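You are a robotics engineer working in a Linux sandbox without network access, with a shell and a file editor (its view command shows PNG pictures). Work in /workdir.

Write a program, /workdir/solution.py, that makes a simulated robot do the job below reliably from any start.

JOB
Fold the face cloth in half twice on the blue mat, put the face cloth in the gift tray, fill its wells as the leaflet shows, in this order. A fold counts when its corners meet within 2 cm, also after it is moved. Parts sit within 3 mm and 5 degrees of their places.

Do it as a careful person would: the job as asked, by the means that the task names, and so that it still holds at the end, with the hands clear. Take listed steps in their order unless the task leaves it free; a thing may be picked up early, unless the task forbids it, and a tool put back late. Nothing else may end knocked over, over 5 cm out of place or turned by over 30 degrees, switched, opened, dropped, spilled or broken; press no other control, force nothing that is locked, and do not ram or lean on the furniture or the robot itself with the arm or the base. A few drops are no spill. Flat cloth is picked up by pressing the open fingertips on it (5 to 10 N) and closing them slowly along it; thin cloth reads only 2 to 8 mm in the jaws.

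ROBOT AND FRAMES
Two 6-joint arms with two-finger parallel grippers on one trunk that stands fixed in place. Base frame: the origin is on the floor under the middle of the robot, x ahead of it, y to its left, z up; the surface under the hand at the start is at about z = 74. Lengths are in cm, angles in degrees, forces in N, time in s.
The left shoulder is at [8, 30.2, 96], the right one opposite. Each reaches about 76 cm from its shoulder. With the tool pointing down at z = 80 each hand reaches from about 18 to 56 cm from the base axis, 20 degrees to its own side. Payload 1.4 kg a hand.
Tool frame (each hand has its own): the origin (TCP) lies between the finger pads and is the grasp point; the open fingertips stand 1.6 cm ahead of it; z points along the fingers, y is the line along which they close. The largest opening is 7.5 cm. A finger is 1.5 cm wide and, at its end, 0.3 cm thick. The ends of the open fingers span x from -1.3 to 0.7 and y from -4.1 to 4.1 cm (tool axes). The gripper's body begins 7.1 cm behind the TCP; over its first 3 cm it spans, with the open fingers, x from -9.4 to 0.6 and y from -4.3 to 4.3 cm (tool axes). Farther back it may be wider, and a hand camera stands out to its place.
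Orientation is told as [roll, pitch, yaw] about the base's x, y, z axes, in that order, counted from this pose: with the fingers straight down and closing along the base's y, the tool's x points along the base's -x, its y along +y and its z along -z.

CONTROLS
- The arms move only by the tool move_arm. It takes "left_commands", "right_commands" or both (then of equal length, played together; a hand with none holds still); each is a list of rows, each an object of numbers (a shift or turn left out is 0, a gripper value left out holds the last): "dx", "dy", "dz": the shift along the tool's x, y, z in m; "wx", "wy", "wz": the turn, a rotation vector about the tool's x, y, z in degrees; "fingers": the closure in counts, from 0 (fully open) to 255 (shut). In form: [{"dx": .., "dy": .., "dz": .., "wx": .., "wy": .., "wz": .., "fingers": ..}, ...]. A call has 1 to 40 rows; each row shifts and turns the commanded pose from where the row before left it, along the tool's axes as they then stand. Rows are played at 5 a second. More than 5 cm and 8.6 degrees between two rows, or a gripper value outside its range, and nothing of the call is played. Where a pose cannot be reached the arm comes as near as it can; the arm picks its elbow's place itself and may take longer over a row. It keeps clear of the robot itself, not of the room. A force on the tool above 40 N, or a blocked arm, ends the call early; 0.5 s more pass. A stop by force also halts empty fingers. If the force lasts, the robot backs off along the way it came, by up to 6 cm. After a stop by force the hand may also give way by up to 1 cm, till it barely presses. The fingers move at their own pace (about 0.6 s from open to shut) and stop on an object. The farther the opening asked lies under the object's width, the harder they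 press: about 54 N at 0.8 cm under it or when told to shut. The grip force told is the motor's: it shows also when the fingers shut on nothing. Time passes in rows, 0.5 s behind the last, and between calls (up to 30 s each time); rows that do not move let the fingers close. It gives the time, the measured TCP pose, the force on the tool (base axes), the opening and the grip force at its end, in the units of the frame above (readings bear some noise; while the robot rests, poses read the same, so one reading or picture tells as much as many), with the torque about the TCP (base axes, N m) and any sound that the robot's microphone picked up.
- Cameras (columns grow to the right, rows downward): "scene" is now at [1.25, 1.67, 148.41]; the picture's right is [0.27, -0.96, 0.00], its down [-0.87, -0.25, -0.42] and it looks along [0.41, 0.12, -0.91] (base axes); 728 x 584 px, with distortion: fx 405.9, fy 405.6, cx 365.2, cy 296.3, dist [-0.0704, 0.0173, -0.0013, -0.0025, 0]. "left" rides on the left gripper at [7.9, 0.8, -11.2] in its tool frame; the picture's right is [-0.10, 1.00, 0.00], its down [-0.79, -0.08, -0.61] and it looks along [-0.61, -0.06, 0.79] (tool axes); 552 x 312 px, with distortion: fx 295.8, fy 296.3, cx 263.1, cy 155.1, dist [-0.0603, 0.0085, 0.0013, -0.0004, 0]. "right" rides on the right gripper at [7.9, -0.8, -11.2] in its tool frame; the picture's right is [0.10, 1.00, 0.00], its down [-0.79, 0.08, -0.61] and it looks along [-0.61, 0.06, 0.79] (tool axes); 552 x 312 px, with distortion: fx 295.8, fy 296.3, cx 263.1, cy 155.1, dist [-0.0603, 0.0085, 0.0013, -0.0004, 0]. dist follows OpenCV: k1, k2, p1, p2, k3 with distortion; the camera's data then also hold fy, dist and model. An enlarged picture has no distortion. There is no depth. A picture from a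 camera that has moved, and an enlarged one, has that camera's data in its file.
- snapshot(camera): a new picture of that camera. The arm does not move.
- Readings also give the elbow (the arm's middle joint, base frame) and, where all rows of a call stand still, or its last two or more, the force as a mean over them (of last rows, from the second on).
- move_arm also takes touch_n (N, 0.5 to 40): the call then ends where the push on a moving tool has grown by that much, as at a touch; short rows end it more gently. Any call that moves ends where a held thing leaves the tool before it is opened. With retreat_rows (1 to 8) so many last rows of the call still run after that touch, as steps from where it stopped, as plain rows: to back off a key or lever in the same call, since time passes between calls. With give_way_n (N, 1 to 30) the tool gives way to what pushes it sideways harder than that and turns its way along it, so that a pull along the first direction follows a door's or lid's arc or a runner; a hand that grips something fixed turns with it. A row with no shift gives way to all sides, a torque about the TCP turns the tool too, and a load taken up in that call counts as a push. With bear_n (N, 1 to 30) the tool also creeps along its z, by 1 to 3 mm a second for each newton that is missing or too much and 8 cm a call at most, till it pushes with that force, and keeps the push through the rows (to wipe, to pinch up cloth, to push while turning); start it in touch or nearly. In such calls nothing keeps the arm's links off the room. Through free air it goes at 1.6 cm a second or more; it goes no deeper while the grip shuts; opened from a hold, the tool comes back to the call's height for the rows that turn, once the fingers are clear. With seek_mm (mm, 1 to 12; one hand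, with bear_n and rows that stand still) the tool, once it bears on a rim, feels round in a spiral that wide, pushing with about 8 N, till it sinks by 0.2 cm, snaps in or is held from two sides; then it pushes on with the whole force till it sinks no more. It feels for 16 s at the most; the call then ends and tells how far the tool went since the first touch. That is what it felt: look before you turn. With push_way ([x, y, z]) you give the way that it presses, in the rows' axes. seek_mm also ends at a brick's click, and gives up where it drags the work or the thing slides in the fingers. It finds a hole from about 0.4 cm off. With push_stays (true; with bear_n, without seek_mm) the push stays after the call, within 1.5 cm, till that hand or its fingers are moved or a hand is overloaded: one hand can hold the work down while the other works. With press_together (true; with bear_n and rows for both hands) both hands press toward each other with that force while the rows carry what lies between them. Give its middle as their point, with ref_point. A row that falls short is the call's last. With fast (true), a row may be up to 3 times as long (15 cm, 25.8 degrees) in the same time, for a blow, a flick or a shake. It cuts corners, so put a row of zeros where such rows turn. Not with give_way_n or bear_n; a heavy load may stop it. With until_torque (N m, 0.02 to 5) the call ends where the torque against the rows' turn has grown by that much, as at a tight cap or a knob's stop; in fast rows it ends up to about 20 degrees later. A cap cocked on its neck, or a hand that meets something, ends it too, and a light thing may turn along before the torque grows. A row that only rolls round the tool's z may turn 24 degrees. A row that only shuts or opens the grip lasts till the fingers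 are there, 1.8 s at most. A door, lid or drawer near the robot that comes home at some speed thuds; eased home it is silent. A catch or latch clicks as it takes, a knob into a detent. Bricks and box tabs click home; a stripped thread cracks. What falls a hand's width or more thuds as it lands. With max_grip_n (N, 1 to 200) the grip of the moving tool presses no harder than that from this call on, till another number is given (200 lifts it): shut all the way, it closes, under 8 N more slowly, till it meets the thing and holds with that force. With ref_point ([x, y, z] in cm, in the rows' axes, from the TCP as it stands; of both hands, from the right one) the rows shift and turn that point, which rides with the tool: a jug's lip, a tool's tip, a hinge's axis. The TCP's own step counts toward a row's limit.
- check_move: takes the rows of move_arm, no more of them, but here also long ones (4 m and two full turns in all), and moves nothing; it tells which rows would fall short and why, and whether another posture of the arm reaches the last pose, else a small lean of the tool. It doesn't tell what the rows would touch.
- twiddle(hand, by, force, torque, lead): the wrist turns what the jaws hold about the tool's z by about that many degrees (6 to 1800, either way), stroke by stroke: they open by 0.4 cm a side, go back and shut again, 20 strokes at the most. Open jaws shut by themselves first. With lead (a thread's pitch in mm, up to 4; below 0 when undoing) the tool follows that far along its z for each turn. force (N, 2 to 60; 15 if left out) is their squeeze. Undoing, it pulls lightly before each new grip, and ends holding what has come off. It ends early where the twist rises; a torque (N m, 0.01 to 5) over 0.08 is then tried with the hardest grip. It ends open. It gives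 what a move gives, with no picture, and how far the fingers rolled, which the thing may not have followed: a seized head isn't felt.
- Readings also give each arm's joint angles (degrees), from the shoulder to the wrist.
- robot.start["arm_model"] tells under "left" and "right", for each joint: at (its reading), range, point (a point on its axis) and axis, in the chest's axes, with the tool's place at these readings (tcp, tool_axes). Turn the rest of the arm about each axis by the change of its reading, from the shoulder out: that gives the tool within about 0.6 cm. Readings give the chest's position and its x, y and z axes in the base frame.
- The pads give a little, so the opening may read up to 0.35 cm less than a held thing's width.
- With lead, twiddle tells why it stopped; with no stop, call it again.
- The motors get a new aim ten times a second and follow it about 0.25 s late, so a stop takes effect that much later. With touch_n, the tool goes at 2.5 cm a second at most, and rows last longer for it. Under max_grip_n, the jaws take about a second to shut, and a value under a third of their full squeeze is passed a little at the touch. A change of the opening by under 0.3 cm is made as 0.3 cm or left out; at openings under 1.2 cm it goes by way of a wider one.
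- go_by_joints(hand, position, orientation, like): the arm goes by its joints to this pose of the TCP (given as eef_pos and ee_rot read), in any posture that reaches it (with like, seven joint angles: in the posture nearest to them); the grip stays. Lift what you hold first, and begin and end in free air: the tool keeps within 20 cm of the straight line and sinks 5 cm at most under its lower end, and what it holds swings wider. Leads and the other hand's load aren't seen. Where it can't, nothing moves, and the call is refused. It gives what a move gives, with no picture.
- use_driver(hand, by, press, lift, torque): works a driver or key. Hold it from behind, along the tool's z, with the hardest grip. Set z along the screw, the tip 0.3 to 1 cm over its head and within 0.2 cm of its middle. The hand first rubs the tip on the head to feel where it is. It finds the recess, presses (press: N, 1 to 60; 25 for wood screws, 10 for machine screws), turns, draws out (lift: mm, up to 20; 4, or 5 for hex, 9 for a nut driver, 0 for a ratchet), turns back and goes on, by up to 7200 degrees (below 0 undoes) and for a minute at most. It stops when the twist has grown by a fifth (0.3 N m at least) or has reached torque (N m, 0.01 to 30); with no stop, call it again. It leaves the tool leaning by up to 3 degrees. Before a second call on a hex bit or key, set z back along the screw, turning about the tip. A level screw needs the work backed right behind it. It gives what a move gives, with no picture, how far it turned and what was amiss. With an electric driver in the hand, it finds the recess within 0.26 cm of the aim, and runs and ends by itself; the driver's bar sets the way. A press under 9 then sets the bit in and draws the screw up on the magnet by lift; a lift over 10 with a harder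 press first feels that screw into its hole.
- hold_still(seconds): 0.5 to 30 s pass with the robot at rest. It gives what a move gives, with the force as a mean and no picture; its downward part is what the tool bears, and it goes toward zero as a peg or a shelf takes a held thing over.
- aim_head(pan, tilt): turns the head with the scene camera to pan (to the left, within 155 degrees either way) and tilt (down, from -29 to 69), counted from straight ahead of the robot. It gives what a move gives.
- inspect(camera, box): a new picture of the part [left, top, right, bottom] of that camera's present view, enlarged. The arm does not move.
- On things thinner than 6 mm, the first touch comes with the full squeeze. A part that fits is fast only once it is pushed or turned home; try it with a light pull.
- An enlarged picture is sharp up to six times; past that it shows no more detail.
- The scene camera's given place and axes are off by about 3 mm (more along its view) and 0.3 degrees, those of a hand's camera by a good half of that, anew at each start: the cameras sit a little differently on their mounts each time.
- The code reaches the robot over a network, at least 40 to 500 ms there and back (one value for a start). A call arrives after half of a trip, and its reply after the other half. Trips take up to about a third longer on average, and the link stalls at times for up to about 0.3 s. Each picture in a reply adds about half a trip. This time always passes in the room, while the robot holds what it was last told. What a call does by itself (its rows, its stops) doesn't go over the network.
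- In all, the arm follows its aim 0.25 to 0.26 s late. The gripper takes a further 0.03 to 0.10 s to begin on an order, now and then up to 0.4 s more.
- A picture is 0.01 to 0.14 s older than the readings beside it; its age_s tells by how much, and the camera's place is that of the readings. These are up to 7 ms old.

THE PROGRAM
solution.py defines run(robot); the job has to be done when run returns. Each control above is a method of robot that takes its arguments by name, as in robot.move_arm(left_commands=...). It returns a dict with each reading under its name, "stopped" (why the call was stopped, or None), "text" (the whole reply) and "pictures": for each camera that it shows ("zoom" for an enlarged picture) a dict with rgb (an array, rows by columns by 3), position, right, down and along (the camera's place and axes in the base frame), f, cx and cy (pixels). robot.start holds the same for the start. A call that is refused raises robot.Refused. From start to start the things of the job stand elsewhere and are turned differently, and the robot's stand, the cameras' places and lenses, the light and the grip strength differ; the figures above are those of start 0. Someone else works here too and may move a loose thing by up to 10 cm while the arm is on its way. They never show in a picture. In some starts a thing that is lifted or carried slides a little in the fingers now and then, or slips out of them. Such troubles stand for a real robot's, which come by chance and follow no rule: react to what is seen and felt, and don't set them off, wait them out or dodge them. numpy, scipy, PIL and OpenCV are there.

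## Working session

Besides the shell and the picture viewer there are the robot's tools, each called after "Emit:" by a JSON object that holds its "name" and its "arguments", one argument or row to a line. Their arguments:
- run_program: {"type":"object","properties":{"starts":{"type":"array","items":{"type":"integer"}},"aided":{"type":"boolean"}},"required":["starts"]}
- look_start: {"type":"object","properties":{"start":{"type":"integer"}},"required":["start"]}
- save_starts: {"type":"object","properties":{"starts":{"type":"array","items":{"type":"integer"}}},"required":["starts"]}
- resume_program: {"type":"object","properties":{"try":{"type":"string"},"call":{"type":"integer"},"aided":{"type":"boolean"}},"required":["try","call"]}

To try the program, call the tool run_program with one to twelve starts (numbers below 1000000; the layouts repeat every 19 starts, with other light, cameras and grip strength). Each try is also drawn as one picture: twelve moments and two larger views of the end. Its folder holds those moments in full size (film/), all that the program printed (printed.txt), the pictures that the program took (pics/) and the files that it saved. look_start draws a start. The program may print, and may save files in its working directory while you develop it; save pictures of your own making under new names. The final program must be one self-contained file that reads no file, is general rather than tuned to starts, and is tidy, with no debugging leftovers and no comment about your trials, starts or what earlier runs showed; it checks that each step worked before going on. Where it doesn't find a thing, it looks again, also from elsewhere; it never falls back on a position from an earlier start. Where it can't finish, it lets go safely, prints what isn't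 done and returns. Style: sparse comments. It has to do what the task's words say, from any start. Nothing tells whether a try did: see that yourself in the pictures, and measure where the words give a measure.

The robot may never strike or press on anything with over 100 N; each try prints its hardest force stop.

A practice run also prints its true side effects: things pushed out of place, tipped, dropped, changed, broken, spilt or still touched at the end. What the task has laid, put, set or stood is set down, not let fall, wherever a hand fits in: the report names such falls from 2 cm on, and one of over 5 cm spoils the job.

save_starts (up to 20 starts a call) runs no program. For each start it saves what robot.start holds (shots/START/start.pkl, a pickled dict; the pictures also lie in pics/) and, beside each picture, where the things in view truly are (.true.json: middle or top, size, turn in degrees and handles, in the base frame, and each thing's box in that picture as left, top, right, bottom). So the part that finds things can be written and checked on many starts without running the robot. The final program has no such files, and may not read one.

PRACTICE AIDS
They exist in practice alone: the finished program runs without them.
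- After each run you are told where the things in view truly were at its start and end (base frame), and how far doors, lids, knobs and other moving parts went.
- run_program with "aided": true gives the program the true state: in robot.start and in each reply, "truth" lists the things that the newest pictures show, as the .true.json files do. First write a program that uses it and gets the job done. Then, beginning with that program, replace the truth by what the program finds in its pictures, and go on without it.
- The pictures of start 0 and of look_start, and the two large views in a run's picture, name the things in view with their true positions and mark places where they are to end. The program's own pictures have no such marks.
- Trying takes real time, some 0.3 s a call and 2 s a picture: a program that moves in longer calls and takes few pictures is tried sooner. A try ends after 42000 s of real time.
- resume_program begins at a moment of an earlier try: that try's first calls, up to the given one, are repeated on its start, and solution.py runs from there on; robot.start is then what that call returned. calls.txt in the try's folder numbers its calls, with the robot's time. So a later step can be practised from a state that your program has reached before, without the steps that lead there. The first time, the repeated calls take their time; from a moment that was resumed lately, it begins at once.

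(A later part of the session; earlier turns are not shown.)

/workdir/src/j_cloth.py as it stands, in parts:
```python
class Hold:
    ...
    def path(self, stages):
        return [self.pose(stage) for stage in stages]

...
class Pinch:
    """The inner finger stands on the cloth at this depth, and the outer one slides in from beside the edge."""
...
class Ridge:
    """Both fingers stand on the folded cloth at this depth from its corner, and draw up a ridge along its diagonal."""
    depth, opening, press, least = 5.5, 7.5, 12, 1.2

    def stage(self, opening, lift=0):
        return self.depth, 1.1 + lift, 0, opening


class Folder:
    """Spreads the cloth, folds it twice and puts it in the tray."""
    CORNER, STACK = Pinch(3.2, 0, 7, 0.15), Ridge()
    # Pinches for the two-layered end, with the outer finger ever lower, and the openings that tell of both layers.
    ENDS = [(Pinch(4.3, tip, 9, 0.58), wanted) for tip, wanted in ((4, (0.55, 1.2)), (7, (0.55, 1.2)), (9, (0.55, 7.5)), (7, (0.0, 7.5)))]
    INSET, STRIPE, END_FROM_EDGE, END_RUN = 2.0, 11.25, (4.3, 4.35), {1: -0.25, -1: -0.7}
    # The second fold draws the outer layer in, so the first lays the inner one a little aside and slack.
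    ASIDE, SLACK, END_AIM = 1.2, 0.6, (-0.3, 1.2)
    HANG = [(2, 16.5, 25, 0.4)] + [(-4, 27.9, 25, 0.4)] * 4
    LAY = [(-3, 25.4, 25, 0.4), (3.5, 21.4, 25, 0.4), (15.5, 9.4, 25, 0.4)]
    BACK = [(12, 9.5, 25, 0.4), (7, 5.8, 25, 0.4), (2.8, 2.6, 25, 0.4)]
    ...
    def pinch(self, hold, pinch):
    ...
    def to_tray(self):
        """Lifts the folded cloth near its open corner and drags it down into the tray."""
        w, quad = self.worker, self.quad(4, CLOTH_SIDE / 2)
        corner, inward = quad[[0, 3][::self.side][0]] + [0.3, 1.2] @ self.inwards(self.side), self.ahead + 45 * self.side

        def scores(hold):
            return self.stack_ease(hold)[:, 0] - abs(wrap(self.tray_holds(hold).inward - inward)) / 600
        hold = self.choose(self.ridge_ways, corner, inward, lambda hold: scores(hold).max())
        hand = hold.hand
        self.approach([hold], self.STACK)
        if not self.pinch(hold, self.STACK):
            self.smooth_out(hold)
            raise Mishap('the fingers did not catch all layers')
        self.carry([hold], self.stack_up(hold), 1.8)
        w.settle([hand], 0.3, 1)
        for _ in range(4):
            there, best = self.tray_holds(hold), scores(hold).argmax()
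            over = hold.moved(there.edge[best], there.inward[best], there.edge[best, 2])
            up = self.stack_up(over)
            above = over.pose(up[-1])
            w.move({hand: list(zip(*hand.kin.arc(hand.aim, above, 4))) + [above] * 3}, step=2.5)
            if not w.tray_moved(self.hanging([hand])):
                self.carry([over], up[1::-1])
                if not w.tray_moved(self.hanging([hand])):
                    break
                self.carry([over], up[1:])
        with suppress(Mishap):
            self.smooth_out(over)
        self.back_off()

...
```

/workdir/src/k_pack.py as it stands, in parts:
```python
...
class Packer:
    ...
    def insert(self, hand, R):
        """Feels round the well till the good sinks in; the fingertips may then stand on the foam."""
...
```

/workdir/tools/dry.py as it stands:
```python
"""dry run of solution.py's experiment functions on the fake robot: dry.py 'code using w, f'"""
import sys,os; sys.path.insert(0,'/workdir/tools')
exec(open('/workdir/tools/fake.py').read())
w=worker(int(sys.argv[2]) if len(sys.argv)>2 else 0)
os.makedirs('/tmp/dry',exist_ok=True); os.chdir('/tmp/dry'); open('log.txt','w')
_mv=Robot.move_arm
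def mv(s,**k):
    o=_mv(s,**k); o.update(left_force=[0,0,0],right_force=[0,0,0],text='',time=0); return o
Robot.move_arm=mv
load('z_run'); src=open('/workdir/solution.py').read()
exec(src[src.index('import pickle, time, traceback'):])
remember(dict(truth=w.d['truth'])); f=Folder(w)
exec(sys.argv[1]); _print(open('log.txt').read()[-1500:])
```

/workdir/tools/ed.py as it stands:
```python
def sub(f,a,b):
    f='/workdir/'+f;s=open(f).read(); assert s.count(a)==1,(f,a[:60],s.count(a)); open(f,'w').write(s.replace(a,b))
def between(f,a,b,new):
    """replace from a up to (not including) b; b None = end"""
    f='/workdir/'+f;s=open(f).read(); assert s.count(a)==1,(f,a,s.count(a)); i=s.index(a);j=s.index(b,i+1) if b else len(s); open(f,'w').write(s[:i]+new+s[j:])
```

```bash
cd /workdir; cat src/i_worker.py src/c_motion.py; cat tools/full.sh tools/build.sh
```

```text
class Worker(Body):
    """The robot at the table: what it has seen there, and its ways between the things."""
    PARKED = {'left': (116, 33, 99, 0, 0, 0), 'right': (-35, 24, 98, 0, 0, 0)}
    GAZES = ((24, 58), (50, 62), (-8, 62))

    def __init__(self, robot):
        super().__init__(robot)
        self.room = Room()
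        self.gaze = self.view = self.mat = self.mat_front = self.mat_area = self.back = None
        self.tray = self.board = self.ground = None
        self.goods, self.found, self.packed, self.cloth_packed = make_goods(), {}, [], False
        self.doubts, self.trail = [], 52

    def raised(self, hand, pose, z):
        """That pose, lifted to at least z and drawn in as far as the arm needs for it."""
        polar = hand.kin.polar(*pose)
        if polar[2] >= z:
            return pose
        x = grid(np.arange(0, 12, 1.5), np.arange(0, 31, 10))
        x = x[np.argsort(x[:, 0] + x[:, 1] / 5)]
        polar[2] = z
        p, R = hand.kin.pose(polar - x[:, :1] * [0, 1, 0, 0, 0, 0] - x[:, 1:] * [0, 0, 0, 0, 0, 1])
        best = np.minimum(hand.margin(p, R), 2.5).argmax()
        return p[best], R[best]

    def route(self, hand, p, R):
        """The way up, and the way round and down to this pose, as low as it can be."""
        hand.resync()
        load, enough, bulges = (None, 1.5, (0,)) if hand.load is None else (hand.load.points, 1.1, (0, 5, -5, 10, -10, 15, -15))
        for z, bulge in product(np.arange(MAT_Z + 3, MAT_Z + 27, 1.5 if load is None else 0.8), bulges):
            start, goal = self.raised(hand, hand.aim, z), self.raised(hand, (p, R), z)
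            poses = hand.kin.arc(start, goal, 48, bulge)
            if bulge and hand.margin(*poses)[4:-4].min() < 3:
                continue
            gaps = self.room.clearance(hand, *poses, hand.opening, (), load)
            if gaps.min() > enough or gaps.min() > min(gaps[0], gaps[-1]) - 0.2 and z > MAT_Z + 12:
                break
        else:
            bulge = 0
        count = 1 + int(max(dist(start[0], goal[0]) / 6 + abs(bulge) / 2, np.linalg.norm(to_rotvec(start[1].T @ goal[1])) / 22,
                            abs(hand.kin.polar(*start)[3] - hand.kin.polar(*goal)[3]) / 22))
        onward = list(zip(*hand.kin.arc(start, goal, count, bulge))) + [(p, R)] * int(goal[0][2] > p[2] + 0.01)
        return [start] * (start is not hand.aim), onward

    def travel(self, hand, p, R):
        up, onward = self.route(hand, p, R)
        if up:
            self.move({hand: up})
            self.settle([hand], 0.4, 1)
        self.move({hand: onward}, step=4.3 if hand.load is None else 3.1)

    def parked(self, hand):
        return dist(hand.p, hand.kin.pose(self.PARKED[hand.name])[0]) < 3

    def park(self, *hands):
        paths = {hand: sum(self.route(hand, *hand.kin.pose(self.PARKED[hand.name])), [])
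                 for hand in hands or self.hands if not self.parked(hand)}
        if paths:
            length = max(map(len, paths.values()))
            self.move({hand: path + path[-1:] * (length - len(path)) for hand, path in paths.items()})

    def look(self, points):
        return self.zoom(self.view, points, 1)

    def turn_head(self, gaze):
        if gaze != self.gaze:
            self.robot.aim_head(pan=gaze[0], tilt=gaze[1])
            self.gaze, self.view = gaze, self.snap()

    def find_mat(self):
        self.turn_head(self.GAZES[0])
        self.mat = mat_colour(self.view, cover(self.view, [at(rectangle((18, 35), (42, 20)), MAT_Z)]))
        blue = colour_shares(self.view, self.mat)['mat']
        strip = grid(np.arange(20.5, 40, 0.25), np.arange(-5, 45, 1.0), [MAT_Z]).reshape(-1, 50, 3)
        rows = sample(blue, self.view.project(strip)).mean(1)
        self.mat_front = strip[np.argmax(rows > 0.6 * rows.max()), 0, 0]
        patches = ndi.label(ndi.binary_opening(blue > 0.5, iterations=2))[0]
        largest = patches == 1 + np.bincount(patches.ravel(), minlength=2)[1:].argmax()
        self.mat_area = outline_round(self.view.on_level(np.argwhere(largest)[::7, ::-1], MAT_Z))

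    def spot_wooden(self, kind, known, hiding=()):
        """The tray or the board, where it was known to be or elsewhere in view; None if it is not made out."""
        for thing, enough in [(copy.copy(known), 0.6)] * (known is not None) + [(None, 0.5)]:
            if thing is None:
                view = self.snap()
                thing = search_wooden(view, kind, self.robot_in(view) | cover(view, hiding), known)
            view = self.zoom(self.view, thing.box(), 10)
            hidden = self.robot_in(view) | cover(view, list(hiding) + (self.contents(thing) if kind is Tray else []))
            if fit_wooden(view, thing, (10, 6, 4, 3, 2), hidden) > enough:
                return thing

    def find_wooden(self, kind, known):
        for gaze in self.GAZES:
            self.turn_head(gaze)
            thing = self.spot_wooden(kind, known)
            if thing:
                break
        self.turn_head(self.GAZES[0])
        if not thing:
            raise Mishap('the %s is not to be seen' % kind.__name__.lower())
        return thing

    def find_tray(self):
        self.note_tray(self.find_wooden(Tray, self.tray))

    def tray_moved(self, hiding=()):
        """Looks, as far as the arms and these solids let it be seen, whether the tray is still in its place."""
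        tray = self.spot_wooden(Tray, self.tray, hiding)
        if tray and dist(tray.box(), self.tray.box()).max() > 0.7:
            self.hold_still(2)
            self.note_tray(self.spot_wooden(Tray, tray, hiding) or tray)
            return True
        return False

    def note_tray(self, tray):
        self.tray = tray
        self.room.put('tray', tray.solids())
        self.room.put('cloth', self.cloth_solid(tray))
        for good in self.packed:
            self.place(seated(good, tray))
        self.back = max(59.0, tray.box()[:, 0].max() + 2)
        self.room.put('leaflet', [at(rectangle((15, 45), (self.back + 15 + step / 3, 10)), MAT_Z + step + 6) for step in range(0, 25, 6)])

    def cloth_solid(self, tray):
        return [tray.world(grid((-14.7, 1.7), (-8.2, 8.2), (0.5, 4.0)))] * self.cloth_packed

    def contents(self, tray):
        return self.cloth_solid(tray) + [seated(good, tray).solid() for good in self.packed]

    def place(self, found):
        self.found[found.good.name] = found
        self.room.put(found.good.name, [found.solid()])

    def lose(self, good, near):
        """Forgets where a good is; the search for it begins near there."""
        self.found.pop(good.name, None)
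        self.room.put(good.name, [])
        self.trail = near[1]

    def doubt(self, found):
        self.doubts.append(found)
        self.lose(found.good, found.p)

    def others(self, good):
        return [found.solid() for found in self.found.values() if found.good is not good]

    def sight(self, view, near, hiding=(), floor=0.0):
        return Sight(view, self.mat, near, self.robot_in(view) | cover(view, hiding), floor)

    def follow_goods(self):
        """Fits the loose goods anew where they were, and forgets those that have gone."""
        known = [found for found in self.found.values() if found.good not in self.packed]
        if known:
            points = np.vstack([found.solid() for found in known])
            sight = self.sight(self.zoom(self.view, points, 12), points.mean(0))
        for before in known:
            found = refit(sight, before, self.ground, (0.3, 0.3, 3, 3, 3), (0.2, 0.15, 0.1, 0.08, 0.08))
            self.place(found)
            if found.score < max(0.7, 0.8 * before.score):
                self.lose(found.good, found.p)

    def search(self, goods, area, hiding=()):
        """The likeliest poses of these goods in that part of the table."""
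        view = self.zoom(self.view, [at(area, MAT_Z), at(area, MAT_Z + 6)])
        sight = self.sight(view, at(area.mean(0), MAT_Z), self.others(None) + list(hiding))
        return [found for found in (seek_good(sight, good, self.ground, area) for good in goods) if found]

    def seek_goods(self):
        """Searches the mat, part by part, and then the tray for the goods whose places are not known."""
        def lost():
            return [good for good in self.goods if good.name not in self.found]
        strips = [(self.trail, 0.0)] + [(y, 0.1) for y in (52, 14, -22) if abs(y - self.trail) > 8]
        parts = [(rectangle((23, 26), (37, y)), [self.tray.box()], odds) for y, odds in strips] + [(self.tray.box()[:4, :2], [], 0.2)]
        options = []
        for gaze, (area, hiding, odds) in product(self.GAZES, parts):
            if not lost():
                break
            self.turn_head(gaze)
            for found in self.search(lost(), area, hiding):
                doubts = sum(doubt.good is found.good and dist(doubt.p, found.p) < 2.5 for doubt in self.doubts)
                options.append((found.score - odds - 0.12 * doubts, found))
            enough = 1.03 if hiding else 0.8 if gaze != self.GAZES[-1] else 0.62
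            for worth, found in sorted(options, key=lambda option: -option[0]):
                if worth > enough and found.good in lost():
                    self.place(found)
        self.turn_head(self.GAZES[0])

    def close_look(self, found):
        """The good's pose from an enlarged picture, whichever way up it lies."""
        sight, good = self.sight(self.zoom(self.view, found.solid(), 12), found.p), found.good
        other = seek_good(sight, good, self.ground, circle(4, found.p[:2])) or found
        options = [found, other] + [other.flipped()] * (turns_left(other.R) == 1)
        fits = [refit(sight, one, self.ground, (0.2, 0.2, 3, 6, 6), FINE) for one in options]
        best, lead = max(fits, key=lambda fit: fit.score), 0.1 if turns_left(found.R) else 0.04
        best = best if best.score > fits[0].score + lead else fits[0]
        self.place(best.flipped() if sight.reads_upside_down(best) else best)
        return self.found[good.name]

    def survey(self):
        self.find_tray()
        self.board = self.find_wooden(Board, self.board)
        self.room.put('board', [self.board.box()])
        self.ground = Ground(self.board, self.tray, self.cloth_packed)
        self.follow_goods()
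        self.seek_goods()

    def fingers_in(self, view, hand):
        return cover(view, [solid @ hand.R.T + hand.p for solid in finger_solids(hand.opening)], 4)

    def robot_in(self, view):
        """A mask of the arms and their stand in a picture of the scene camera."""
        cube, solids = grid((-1, 1), (-1, 1), (-1, 1)), [STAND]
        for hand in self.hands:
            joints = hand.kin.chain(hand.p, hand.R)[1][1:5]
            solids += [np.vstack([a + 4.5 * cube, b + 4.5 * cube]) for a, b in zip(joints, joints[1:])]
            parts = finger_solids(hand.opening) + [CAMERA + 2 * cube, hand.kin.wrist + UP * 3 + 4.5 * cube]
            parts += [] if hand.load is None else [hand.load.points]
            solids += [part @ hand.R.T + hand.p for part in parts]
        return cover(view, solids, 2)

    def view_tray(self, hand):
        """Looks at the tray with the wrist turned three ways, and more if a look fails."""
        x = grid(np.arange(-180, 180, 15), np.arange(-10, 41, 10), (-20, 0, 20), (22, 26, 30, 34), (2, 8))
        R = grip_axes(*x[:, :3].T)
        gaze = R @ unit([-0.55, 0, 0.84])
        p = self.tray.world(x[:, 4:] * [1, 0, 0]) - gaze * x[:, 3:4] - R @ CAMERA
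        fit = np.nonzero((p[:, 2] > MAT_Z + 9) & (self.room.ease(hand, p, R, 7.5) > 1.9))[0]
        roll = hand.kin.chain(p[fit], R[fit])[0][:, 5]
        cost = x[fit, 3] / 8 + 3 * gaze[fit, 2] + abs(x[fit, 2]) / 60 - x[fit, 4] / 12
        for tried, wanted in enumerate((-70, 0, 70, 35, -35)):
            if len(hand.looks) >= 3 or tried - len(hand.looks) > 1 or not len(fit):
                break
            best = fit[np.argmin(cost + abs(roll - wanted) / 20)]
            self.travel(hand, p[best], R[best])
            view = self.snap(hand)
            placed = place_camera(view, self.tray, self.fingers_in(view, hand), (6.0, 2.0) if len(hand.looks) < 2 else (2.0, 0.7))
            if placed:
                hand.learn(view.shifted(placed[0]), placed[1])
        self.park(hand)

    def calibrate(self, hand):
        """Learns an arm's errors; looks taken while the tray was moved are thrown away."""
        for _ in range(3):
            before = self.tray.box()
            self.view_tray(hand)
            self.find_tray()
            if dist(before, self.tray.box()).max() < 0.4 and len(hand.looks) > 1:
                return
            hand.forget()
        raise Mishap('the %s camera does not make out the tray' % hand.name)

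    def get_ready(self):
        self.park()
        self.find_mat()
        self.survey()
        for hand in self.hands:
            self.calibrate(hand)


class Mishap(Exception):
    """A step did not work."""


def persist(step, back_off, done, most):
    """Repeats a step until the work is done, and backs off after each mishap."""
    mishap = None
    for _ in range(most):
        try:
            if mishap:
                print('Trying again, as %s.' % mishap)
                back_off()
            mishap = None
            step()
        except Mishap as raised:
            mishap = raised
        if done():
            return
    raise mishap or Mishap('the tries ran out')


class Hand:
    """One arm. Its joints read with constant errors, which are learnt from its camera's pictures of the tray."""
    # Joint offsets, turn and shift of the arm's base, turn and shift of the camera's mount.
    FAULT_SPREAD = np.array([0.6, 0.6, 0.7, 2.5, 2.5, 3.0] + [0.3] * 3 + [0.5] * 3 + [0.2] * 6)
    PLAY = np.array([0.25] * 3 + [0.1] * 3)

    def __init__(self, name, start):
        self.name, self.side = name, 1 if name == 'left' else -1
        self.kin = Kinematics(start['arm_model'][name], np.array(start['chest position'], float))
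        self.fault, self.looks, self.load = np.zeros(18), [], None
        self.read(start)
        self.resync()
        self.width = self.opening

    def forget(self):
        self.fault, self.looks = np.zeros(18), []
        self.p, self.R = self.reading
        self.resync()

    def read(self, reply):
        self.reading = np.array(reply[self.name + '_eef_pos'], float), from_rpy(reply[self.name + '_ee_rot'])
        self.opening, self.grip = float(reply[self.name + '_opening']), float(reply[self.name + '_gripper_force'])
        self.p, self.R = self.true(*self.reading, self.fault)

    def resync(self):
        self.order, self.aim = self.reading, (self.p, self.R)

    def true(self, p, R, fault):
        """Where the tool truly is when it is read at this pose."""
        _, points, axes = self.kin.chain(p, R)
        spins = [axis * offset for axis, offset in zip(axes, fault)]
        for point, spin in zip(points[::-1] + [at((40, 0), MAT_Z)], spins[::-1] + [fault[6:9]]):
            Q = from_rotvec(spin)
            p, R = point + apply(Q, p - point), Q @ R
        return p + fault[9:12], R

    def told(self, p, R, rounds=4):
        """The pose to ask for, to get the tool truly to this one."""
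        q, Q = p, R
        for _ in range(rounds):
            a, A = self.true(q, Q, self.fault)
            q, Q = q + p - a, R @ A.swapaxes(-1, -2) @ Q
        return q, Q

    def margin(self, p, R):
        return self.kin.margin(*self.told(p, R, 1))

    def camera(self, mount, reading, fault):
        p, R = self.true(*reading, fault)
        return p + R @ (mount[0] + fault[15:]), R @ from_rotvec(fault[12:15]) @ mount[1]

    def learn(self, view, covariance):
        """Takes in a picture whose camera has been put in its true place."""
        def misses(fault):
            found = [fault / self.FAULT_SPREAD]
            for view, weight in self.looks:
                p, R = self.camera(view.mount, view.reading, fault)
                found.append(weight @ np.r_[to_rotvec(R @ view.R.T), p - view.pos])
            return np.concatenate(found)
        self.looks.append((view, np.linalg.cholesky(np.linalg.inv(covariance + np.diag(self.PLAY ** 2))).T))
        self.fault = least_squares(misses, self.fault, loss='soft_l1', f_scale=2, diff_step=1e-4, max_nfev=8).x
        self.p, self.R = self.true(*self.reading, self.fault)
        self.aim = self.true(*self.order, self.fault)

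    def rows_to(self, order, count, width):
        (start, axes), rows = self.order, []
        whole = to_rotvec(axes.T @ order[1])
        for share in np.arange(1, count + 1) / count:
            p, R = self.order
            q, Q = self.kin.within_reach(start + (order[0] - start) * share, axes @ from_rotvec(whole * share))
            shift, spin = R.T @ (q - p), to_rotvec(R.T @ Q)
            shift, spin = (v * min(1, most / (np.linalg.norm(v) + 1e-9)) for v, most in ((shift, 4.95), (spin, 8.5)))
            rows.append(dict(zip(('dx', 'dy', 'dz', 'wx', 'wy', 'wz'), np.r_[(shift / 100).round(5), spin.round(2)].tolist())))
            if width != self.width:
                rows[-1]['fingers'] = counts(self.width + (width - self.width) * share)
            self.order = p + R @ shift, R @ from_rotvec(spin)
        self.width = width
        return rows


def counts(width):
    return int(round(255 * (1 - np.clip(width, 0, 7.5) / 7.5)))


class Body:
    """The robot's calls, in true poses."""

    def __init__(self, robot):
        self.robot = robot
        self.hands = self.left, self.right = Hand('left', robot.start), Hand('right', robot.start)

    def note(self, reply):
        for hand in self.hands:
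            if hand.name + '_eef_pos' in reply:
                hand.read(reply)
        return reply

    def play(self, rows, may_stop=False, **options):
        for first in range(0, max(map(len, rows.values())), 40):
            commands = {hand.name + '_commands': some[first:first + 40] for hand, some in rows.items()}
            try:
                reply = self.note(self.robot.move_arm(**commands, **options))
            except self.robot.Refused as refusal:
                reply = {'stopped': 'a move was refused: %s' % refusal}
            stop = reply['stopped'] or next((key for key in reply if 'out of reach' in key), None)
            if stop or 'bear_n' in options:
                for hand in rows:
                    hand.resync()
            if stop and not may_stop:
                raise Mishap(stop)
            if stop:
                return stop

    def move(self, paths, step=4.3, spin=7.5, **options):
        """Straight lines through {hand: [(place, axes), ...]}, the hands in step; a third entry is the opening."""
        rows = {hand: [] for hand in paths}
        for goals in zip(*paths.values()):
            orders = [hand.told(np.asarray(goal[0], float), goal[1]) for hand, goal in zip(paths, goals)]
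            count = max(max(dist(p, hand.order[0]) / step, np.linalg.norm(to_rotvec(hand.order[1].T @ R)) / spin)
                        for hand, (p, R) in zip(paths, orders))
            for hand, goal, order in zip(paths, goals, orders):
                rows[hand] += hand.rows_to(order, max(1, int(np.ceil(count))), goal[2] if len(goal) > 2 else hand.width)
                hand.aim = np.asarray(goal[0], float), goal[1]
        return self.play(rows, **options)

    def go(self, hand, p, R=None, **options):
        return self.move({hand: [(p, hand.aim[1] if R is None else R)]}, **options)

    def stay(self, hand, count, **options):
        return self.play({hand: [{'dx': 0.0}] * count}, **options)

    def hold_still(self, seconds):
        self.note(self.robot.hold_still(seconds=seconds))

    def jaws(self, hands, width, **options):
        for hand in hands:
            hand.width = width
        return self.play({hand: [{'fingers': counts(width)}] for hand in hands}, **options)

    def settle(self, hands, within=0.12, rounds=3):
        """Makes up for what the soft joints leave the tools short of their aims."""
        aims = {hand: [hand.aim] for hand in hands}
        for _ in range(rounds):
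            if all(dist(hand.p, hand.aim[0]) < within for hand in hands):
                break
            for hand in hands:
                hand.resync()
            self.move(aims)

    def snap(self, hand=None):
        camera = hand.name if hand else 'scene'
        view = View(self.note(self.robot.snapshot(camera=camera))['pictures'][camera])
        if hand:
            p, R = view.reading = hand.reading
            view.mount = R.T @ (view.pos - p), R.T @ view.R
            view.pos, view.R = hand.camera(view.mount, view.reading, hand.fault)
        return view

    def zoom(self, view, points, pad=6):
        px = view.project(np.reshape(points, (-1, 3)))
        lo = np.clip(px.min(0) - pad, 0, [view.w - 20, view.h - 20])
        hi = np.clip(px.max(0) + pad, lo + 19, [view.w - 1, view.h - 1])
        box = [int(lo[0]), int(lo[1]), int(hi[0]), int(hi[1])]
        return View(self.note(self.robot.inspect(camera='scene', box=box))['pictures']['zoom'])
#!/bin/bash
# whole program + logging -> solution.py
cd /workdir; cat src/*.py exp/log.py exp/glog.py exp/full.py "$@" > solution.py; python3 -m py_compile solution.py && wc -l solution.py; python3 -m pyflakes solution.py 2>/dev/null | head
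#!/bin/bash
# usage: build.sh files...   (concatenate into solution.py)
cd /workdir; cat "$@" > solution.py; python3 -m py_compile solution.py && wc -l solution.py
```

```bash
cd /workdir; python3 - <<'E'
import sys; sys.path.insert(0,'tools')
from ed import *
f='src/j_cloth.py'
sub(f,'''    depth, opening, press, least = 5.5, 7.5, 12, 1.2

''','''    depth, opening, press = 5.5, 7.5, 12

    def __init__(self, least):
        self.least = least

''')
sub(f,"CORNER, STACK = Pinch(3.2, 0, 7, 0.15), Ridge()","CORNER, STACK, THINNER = Pinch(3.2, 0, 7, 0.15), Ridge(1.25), Ridge(1.0)")
sub(f,"if not self.pinch(hold, self.STACK):","if not self.pinch(hold, self.STACK if len(self.tried) < 3 else self.THINNER):")
E
cat exp/full.py exp/log.py exp/cloth.py; tools/full.sh; timeout 500 python3 tools/dry.py "$(cat tools/dry1.txt)" 0 2>&1 | tail -5
```

```text
traced(Folder, 'pinch', 'plan_drag', 'laid_corners', 'quad', 'corner_leads', 'unmoved', 'plan_spread', 'back_off')
traced(Worker, 'tray_moved')
traced(Packer, 'try_well', 'back_off')
_fw = fit_wooden


def fit_wooden(view, thing, reaches, hidden=None):
    out = _fw(view, thing, reaches, hidden)
    if reaches[0] == 10:
        log('    wood', type(thing).__name__, thing.pose, '%.2f' % out)
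    return out


def dump(w, f):
    pickle.dump({'%.1f' % STATE['time']: ([h.fault.tolist() for h in w.hands], f.ahead, f.side)}, open('state.pkl', 'ab'))


def after(cls, name, then):
    def wrapper(self, *a, _f=getattr(cls, name), **k):
        STATE['good'] = a[0].name if name == 'pack' else STATE.get('good')
        out = _f(self, *a, **k)
        then(self, *a)
        return out
    setattr(cls, name, wrapper)


def cloth_step(name):
    def then(f):
        f.worker.snap()
        dump(f.worker, f)
        if 'face cloth' in STATE['truth']:
            log('==', name, cloth(), f.side, rel(f.ahead))
    after(Folder, name, then)


for _n in ('fold_once', 'fold_twice', 'to_tray'):
    cloth_step(_n)
after(Packer, 'pack', lambda k, g: log('==', g.name, true_good(g.name)))
after(Worker, 'get_ready', lambda w: (log('== ready', *[(len(h.looks), h.fault[:6]) for h in w.hands], *['%s %.2f' % (n, f.score) for n, f in w.found.items()]), STATE.update(cloth=1)))
_sighted = Folder.sighted


def sighted(self, hold):
    out = _sighted(self, hold)
    log('    sighted', hold.hand.name, 'none' if out is hold else '%.2f' % ((out.edge - hold.edge) @ -way(hold.inward)), hold.edge, '%.0f' % hold.inward, 'lean', hold.lean)
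    return out


Folder.sighted = sighted
_onto = Folder.onto_end


def onto_end(self, hold, corner):
    out = _onto(self, hold, corner)
    log('    onto_end %.2f' % ((out.edge - hold.edge) @ way(hold.inward)))
    return out


Folder.onto_end = onto_end
traced(Folder, 'put_back')
_bear = Packer.bear


def bear(self, hand, force, rows, **k):
    g = hand.load.good
    if force == 5 and NAMES[g.name] in STATE['truth']:
        t, tr = STATE['truth'][NAMES[g.name]], STATE['truth']['gift tray']
        off = np.array(t['centre']) - tr['centre'] - turn(UP, tr['yaw'] + 90) @ at(TRUE_WELL[g.name], 0)
        log('    AIM', g.name, hand.name, 'lean', hand.load.lean, 'w', hand.load.width, (10 * off @ turn(UP, heading(-hand.R[:, 0]))).round()[:2])
    return _bear(self, hand, force, rows, **k)


Packer.bear = bear
_run = run


def run(robot):
    log('layout', layout(robot))
    try:
        _run(robot)
    except Exception as e:
        log(traceback.format_exc())
        print(repr(e))
    robot.aim_head(pan=0, tilt=58)
    t = STATE['truth'].get('gift tray')
    if t:
        w = Body(robot)
        w.zoom(w.snap(), np.array(t['centre']) + grid((-17, 17), (-17, 17), [0]))
        log('== end', *[n + ' ' + true_good(n).split('WELL')[-1] for n in NAMES], _cloth(), rel(0))
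_offset = Weave.offset


def weave_offset(self, look, corner, axes, z):
    out = _offset(self, look, corner, axes, z)
    log('## weave', 'none' if out is None else '%.2f %.2f' % tuple(out), cloth())
    return out


Weave.offset = weave_offset
_smooth = Folder.smooth_out


def smooth_out(self, hold):
    log('## over', hold.hand.name, hold.flip, hold.lean, 'held %.2f' % hold.hand.opening, '%.0f' % hold.inward)
    return _smooth(self, hold)


Folder.smooth_out = smooth_out


import pickle, time, traceback
np.set_printoptions(precision=1, suppress=True, linewidth=200)
TRAYS = {0: [43.5, -9.1], 1: [34.8, -13.6], 2: [33.3, 1.6], 3: [38.1, -16.0], 4: [35.0, -18.1], 5: [38.8, -7.8], 6: [37.2, -21.2], 7: [36.2, -16.1], 8: [38.7, -21.5], 9: [35.4, -2.5], 10: [47.1, -3.0], 11: [32.5, -17.3], 12: [42.7, 0.9], 13: [35.2, -19.8], 14: [35.6, -18.7], 15: [36.8, -6.4], 16: [33.3, -14.8], 17: [33.2, -5.3], 18: [35.6, -12.1]}
ARM_MODEL = {'left': {'at': [-7.2, 15.17, 0.0, 92.04, 72.65, 90.25, -7.48], 'range': [[-148.0, 173.0], [-88.0, 118.0], [0.0, 0.0], [2.0, 175.0], [-88.0, 88.0], [2.0, 178.0], [-118.0, 118.0]], 'point': [[6.0, 30.0, -4.09], [7.98, 30.25, 0.0], [7.98, 30.25, 0.0], [14.84, 31.11, 25.48], [39.82, 34.27, 23.96], [43.76, 34.77, 16.57], [39.85, 34.29, 13.03]], 'axis': [[0.0, 0.0, -1.0], [-0.1253, 0.9921, 0.0], [0.0, 0.0, 0.0], [-0.1253, 0.9921, 0.0], [-0.1253, 0.9921, 0.0], [0.9921, 0.1253, 0.0025], [-0.0019, -0.0046, 1.0]], 'slides': [False, False, False, False, False, False, False], 'tcp': [35.47, 34.37, -0.08], 'tool_axes': [[-1.0, 0.0049, -0.0019], [0.0049, 1.0, 0.0046], [0.0019, 0.0046, -1.0]]}, 'right': {'at': [49.86, 28.6, 0.0, 73.27, 77.72, 89.64, 49.62], 'range': [[-148.0, 173.0], [-88.0, 118.0], [0.0, 0.0], [2.0, 175.0], [-88.0, 88.0], [2.0, 178.0], [-118.0, 118.0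]], 'point': [[6.0, -30.0, -4.09], [7.29, -28.47, 0.0], [7.29, -28.47, 0.0], [15.43, -18.81, 23.18], [31.68, 0.46, 24.01], [34.27, 3.52, 16.64], [31.72, 0.54, 13.08]], 'axis': [[0.0, 0.0, 1.0], [-0.7645, 0.6446, 0.0], [0.0, 0.0, 0.0], [-0.7645, 0.6446, 0.0], [-0.7645, 0.6446, 0.0], [-0.6446, -0.7645, -0.0072], [-0.0001, 0.0096, -1.0]], 'slides': [False, False, False, False, False, False, False], 'tcp': [27.32, 0.64, -0.01], 'tool_axes': [[-1.0, -0.0042, 0.0001], [-0.0042, 0.9999, 0.0096], [-0.0001, 0.0096, -1.0]]}}
T0, STATE, LOG = time.time(), {'time': 0, 'truth': {}}, []


def log(*a):
    with open('log.txt', 'a') as f:
        print('%4.0f/%4.0f' % (STATE['time'], time.time() - T0), *a, file=f)


def remember(reply):
    STATE['time'], STATE['reply'] = reply.get('time', STATE['time']), reply
    for t in reply.get('truth', []):
        if 'centre' in t:
            STATE['truth'][t['name']] = dict(t, time=STATE['time'])


def cloth():
    t = STATE['truth'].get('face cloth')
    return '' if not t else str(t['own_corners']).replace(', ', ',') + ' o%.2f t%.1f' % (t['lies_open'], t['top_z']) + ' (old)' * (t['time'] < STATE['time'] - 1)


def mismatch():
    t = STATE['truth'].get('face cloth')
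    if not t:
        return ''
    c = np.array(t['own_corners'])[:, :2]
    return ' '.join('%d%d:%.1f' % (i, j, dist(c[i], c[j])) for i, j in ((0, 3), (1, 2), (0, 1), (2, 3), (0, 2), (1, 3)) if dist(c[i], c[j]) < 12)


_note, _play = Body.note, Body.play


def note(self, reply):
    remember(reply)
    return _note(self, reply)


def play(self, rows, may_stop=False, **options):
    try:
        return _play(self, rows, may_stop, **options)
    finally:
        r = STATE['reply']
        log('  ', '%dr' % max(map(len, rows.values())), *(k for k in options if k != 'push_way'), r['stopped'] or '',
            *('%s%s e%s Fz%.0f o%.2f' % (h.name[0], h.p, (10 * (h.p - h.aim[0])).round().astype(int), r[h.name + '_force'][2], h.opening) for h in rows),
            cloth() if STATE.get('cloth') else '')
        if r['stopped'] or any('out of reach' in k for k in r):
            log('TEXT', r['text'].replace('\n', ' | ')[:900])


Body.note, Body.play = note, play


def traced(cls, *names):
    for name in names:
        def wrapper(self, *a, _f=getattr(cls, name), _n=name, **k):
            log('>', _n)
            out = _f(self, *a, **k)
            if out is not None:
                log('<', _n, str(out).replace('\n', '')[:200])
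            return out
        setattr(cls, name, wrapper)


def layout(robot):
    remember(robot.start)
    robot.start.setdefault('arm_model', ARM_MODEL)
    t = STATE['truth'].get('gift tray')
    return min(TRAYS, key=lambda n: dist(TRAYS[n], t['centre'][:2])) if t else -1


def rel(ahead):
    c = np.array(STATE['truth']['face cloth']['own_corners'])[:, :2]
    M = np.array([way(ahead), way(ahead + 90)])[:, :2]
    pairs = [(i, j) for i in range(4) for j in range(i) if dist(c[i], c[j]) < 12]
    return ' '.join('%d-%d(%.1f %.1f)' % (i, j, *(M @ (c[i] - c[j]))) for i, j in pairs if i + j != 2 and i + j != 4) + ' max %.1f' % max([dist(c[i], c[j]) for i, j in pairs] or [99])


def _run(robot):
    w = Worker(robot)
    f = Folder(w)
    w.get_ready()
    f.fold_and_pack()
2601 solution.py
    ~~~~^^^^^^^^^^^^^
  File "<string>", line 25, in <module>
  File "<string>", line 164, in wrapper
  File "j_cloth", line 449, in to_tray
Mishap: the fingers did not catch all layers
```

```bash
cd /workdir; cat tools/dry1.txt; grep -n "1\.2\|1\.3\|opening" tools/dry.py | head
```

```text
Ridge.least=0;Folder.ENDS=[(Pinch(4.3,4,9,0),(0,7))]
Worker.tray_moved=lambda s,h=():False
w.look=lambda *a:asview(w.d['scene'],View)
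Folder.unmoved=lambda s:True
w.snap=lambda h=None:asview(w.d['scene'],View)
L=[]
def lc(s,o,a):
    L[:]=[o+way(a+90*k)[:2]*14 for k in (-1,1)];return np.array(L)
Folder.laid_corners=lc
it=iter([np.array([1.,2.]),np.array([0.,0.]),np.array([1.,1.])])
Folder.corner_leads=lambda s,c:next(it)
f.fold_once();_print('fold1',w.robot.calls,w.robot.rows,f.side,f.ahead,L)
o=way(f.ahead)[:2]
Folder.quad=lambda s,n,l:np.array([L[0],L[0]+15*o,L[1]+15*o,L[1]])
it2=iter([np.array([.5,.5]),np.array([.6,.5])]*19)
_es=Folder.edge_seen
def es(s,*a):
    _es(s,*a);return next(it2)
Folder.edge_seen=es
_print(f.weave.offset(w.look,L[0],f.inwards(1),76));it3=iter([np.array([1.,0.]),np.array([0.3,.7]),None]);Weave.offset=lambda *a:next(it3)
f.fold_twice();_print('fold2',w.robot.calls,w.robot.rows)
m=np.mean(L,0);a,b=(L[0],m) if f.side>0 else (m,L[1])
Folder.quad=lambda s,n,l:np.array([a,a+15*o,b+15*o,b])
Folder.check_in_tray=lambda s:None
f.to_tray();_print('tray',w.robot.calls,w.robot.rows)
```

```bash
cd /workdir; sed -i 's/^Ridge.least=0;/Folder.STACK.least=0;/' tools/dry1.txt; timeout 500 python3 tools/dry.py "$(cat tools/dry1.txt)" 0 2>&1 | tail -3
```

```text
   0/  18    12r  r[ 25.7 -43.8  98. ] e[0 0 0] Fz0 o4.00 
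   0/  18 == to_tray [[46.9,34.5,74.4],[40.1,27.3,74.3],[44.8,13.0,74.3],[54.4,34.1,74.4]] o0.34 t79.8 1 1-0(-6.8 -7.2) 3-0(7.5 -0.4) max 9.9
```

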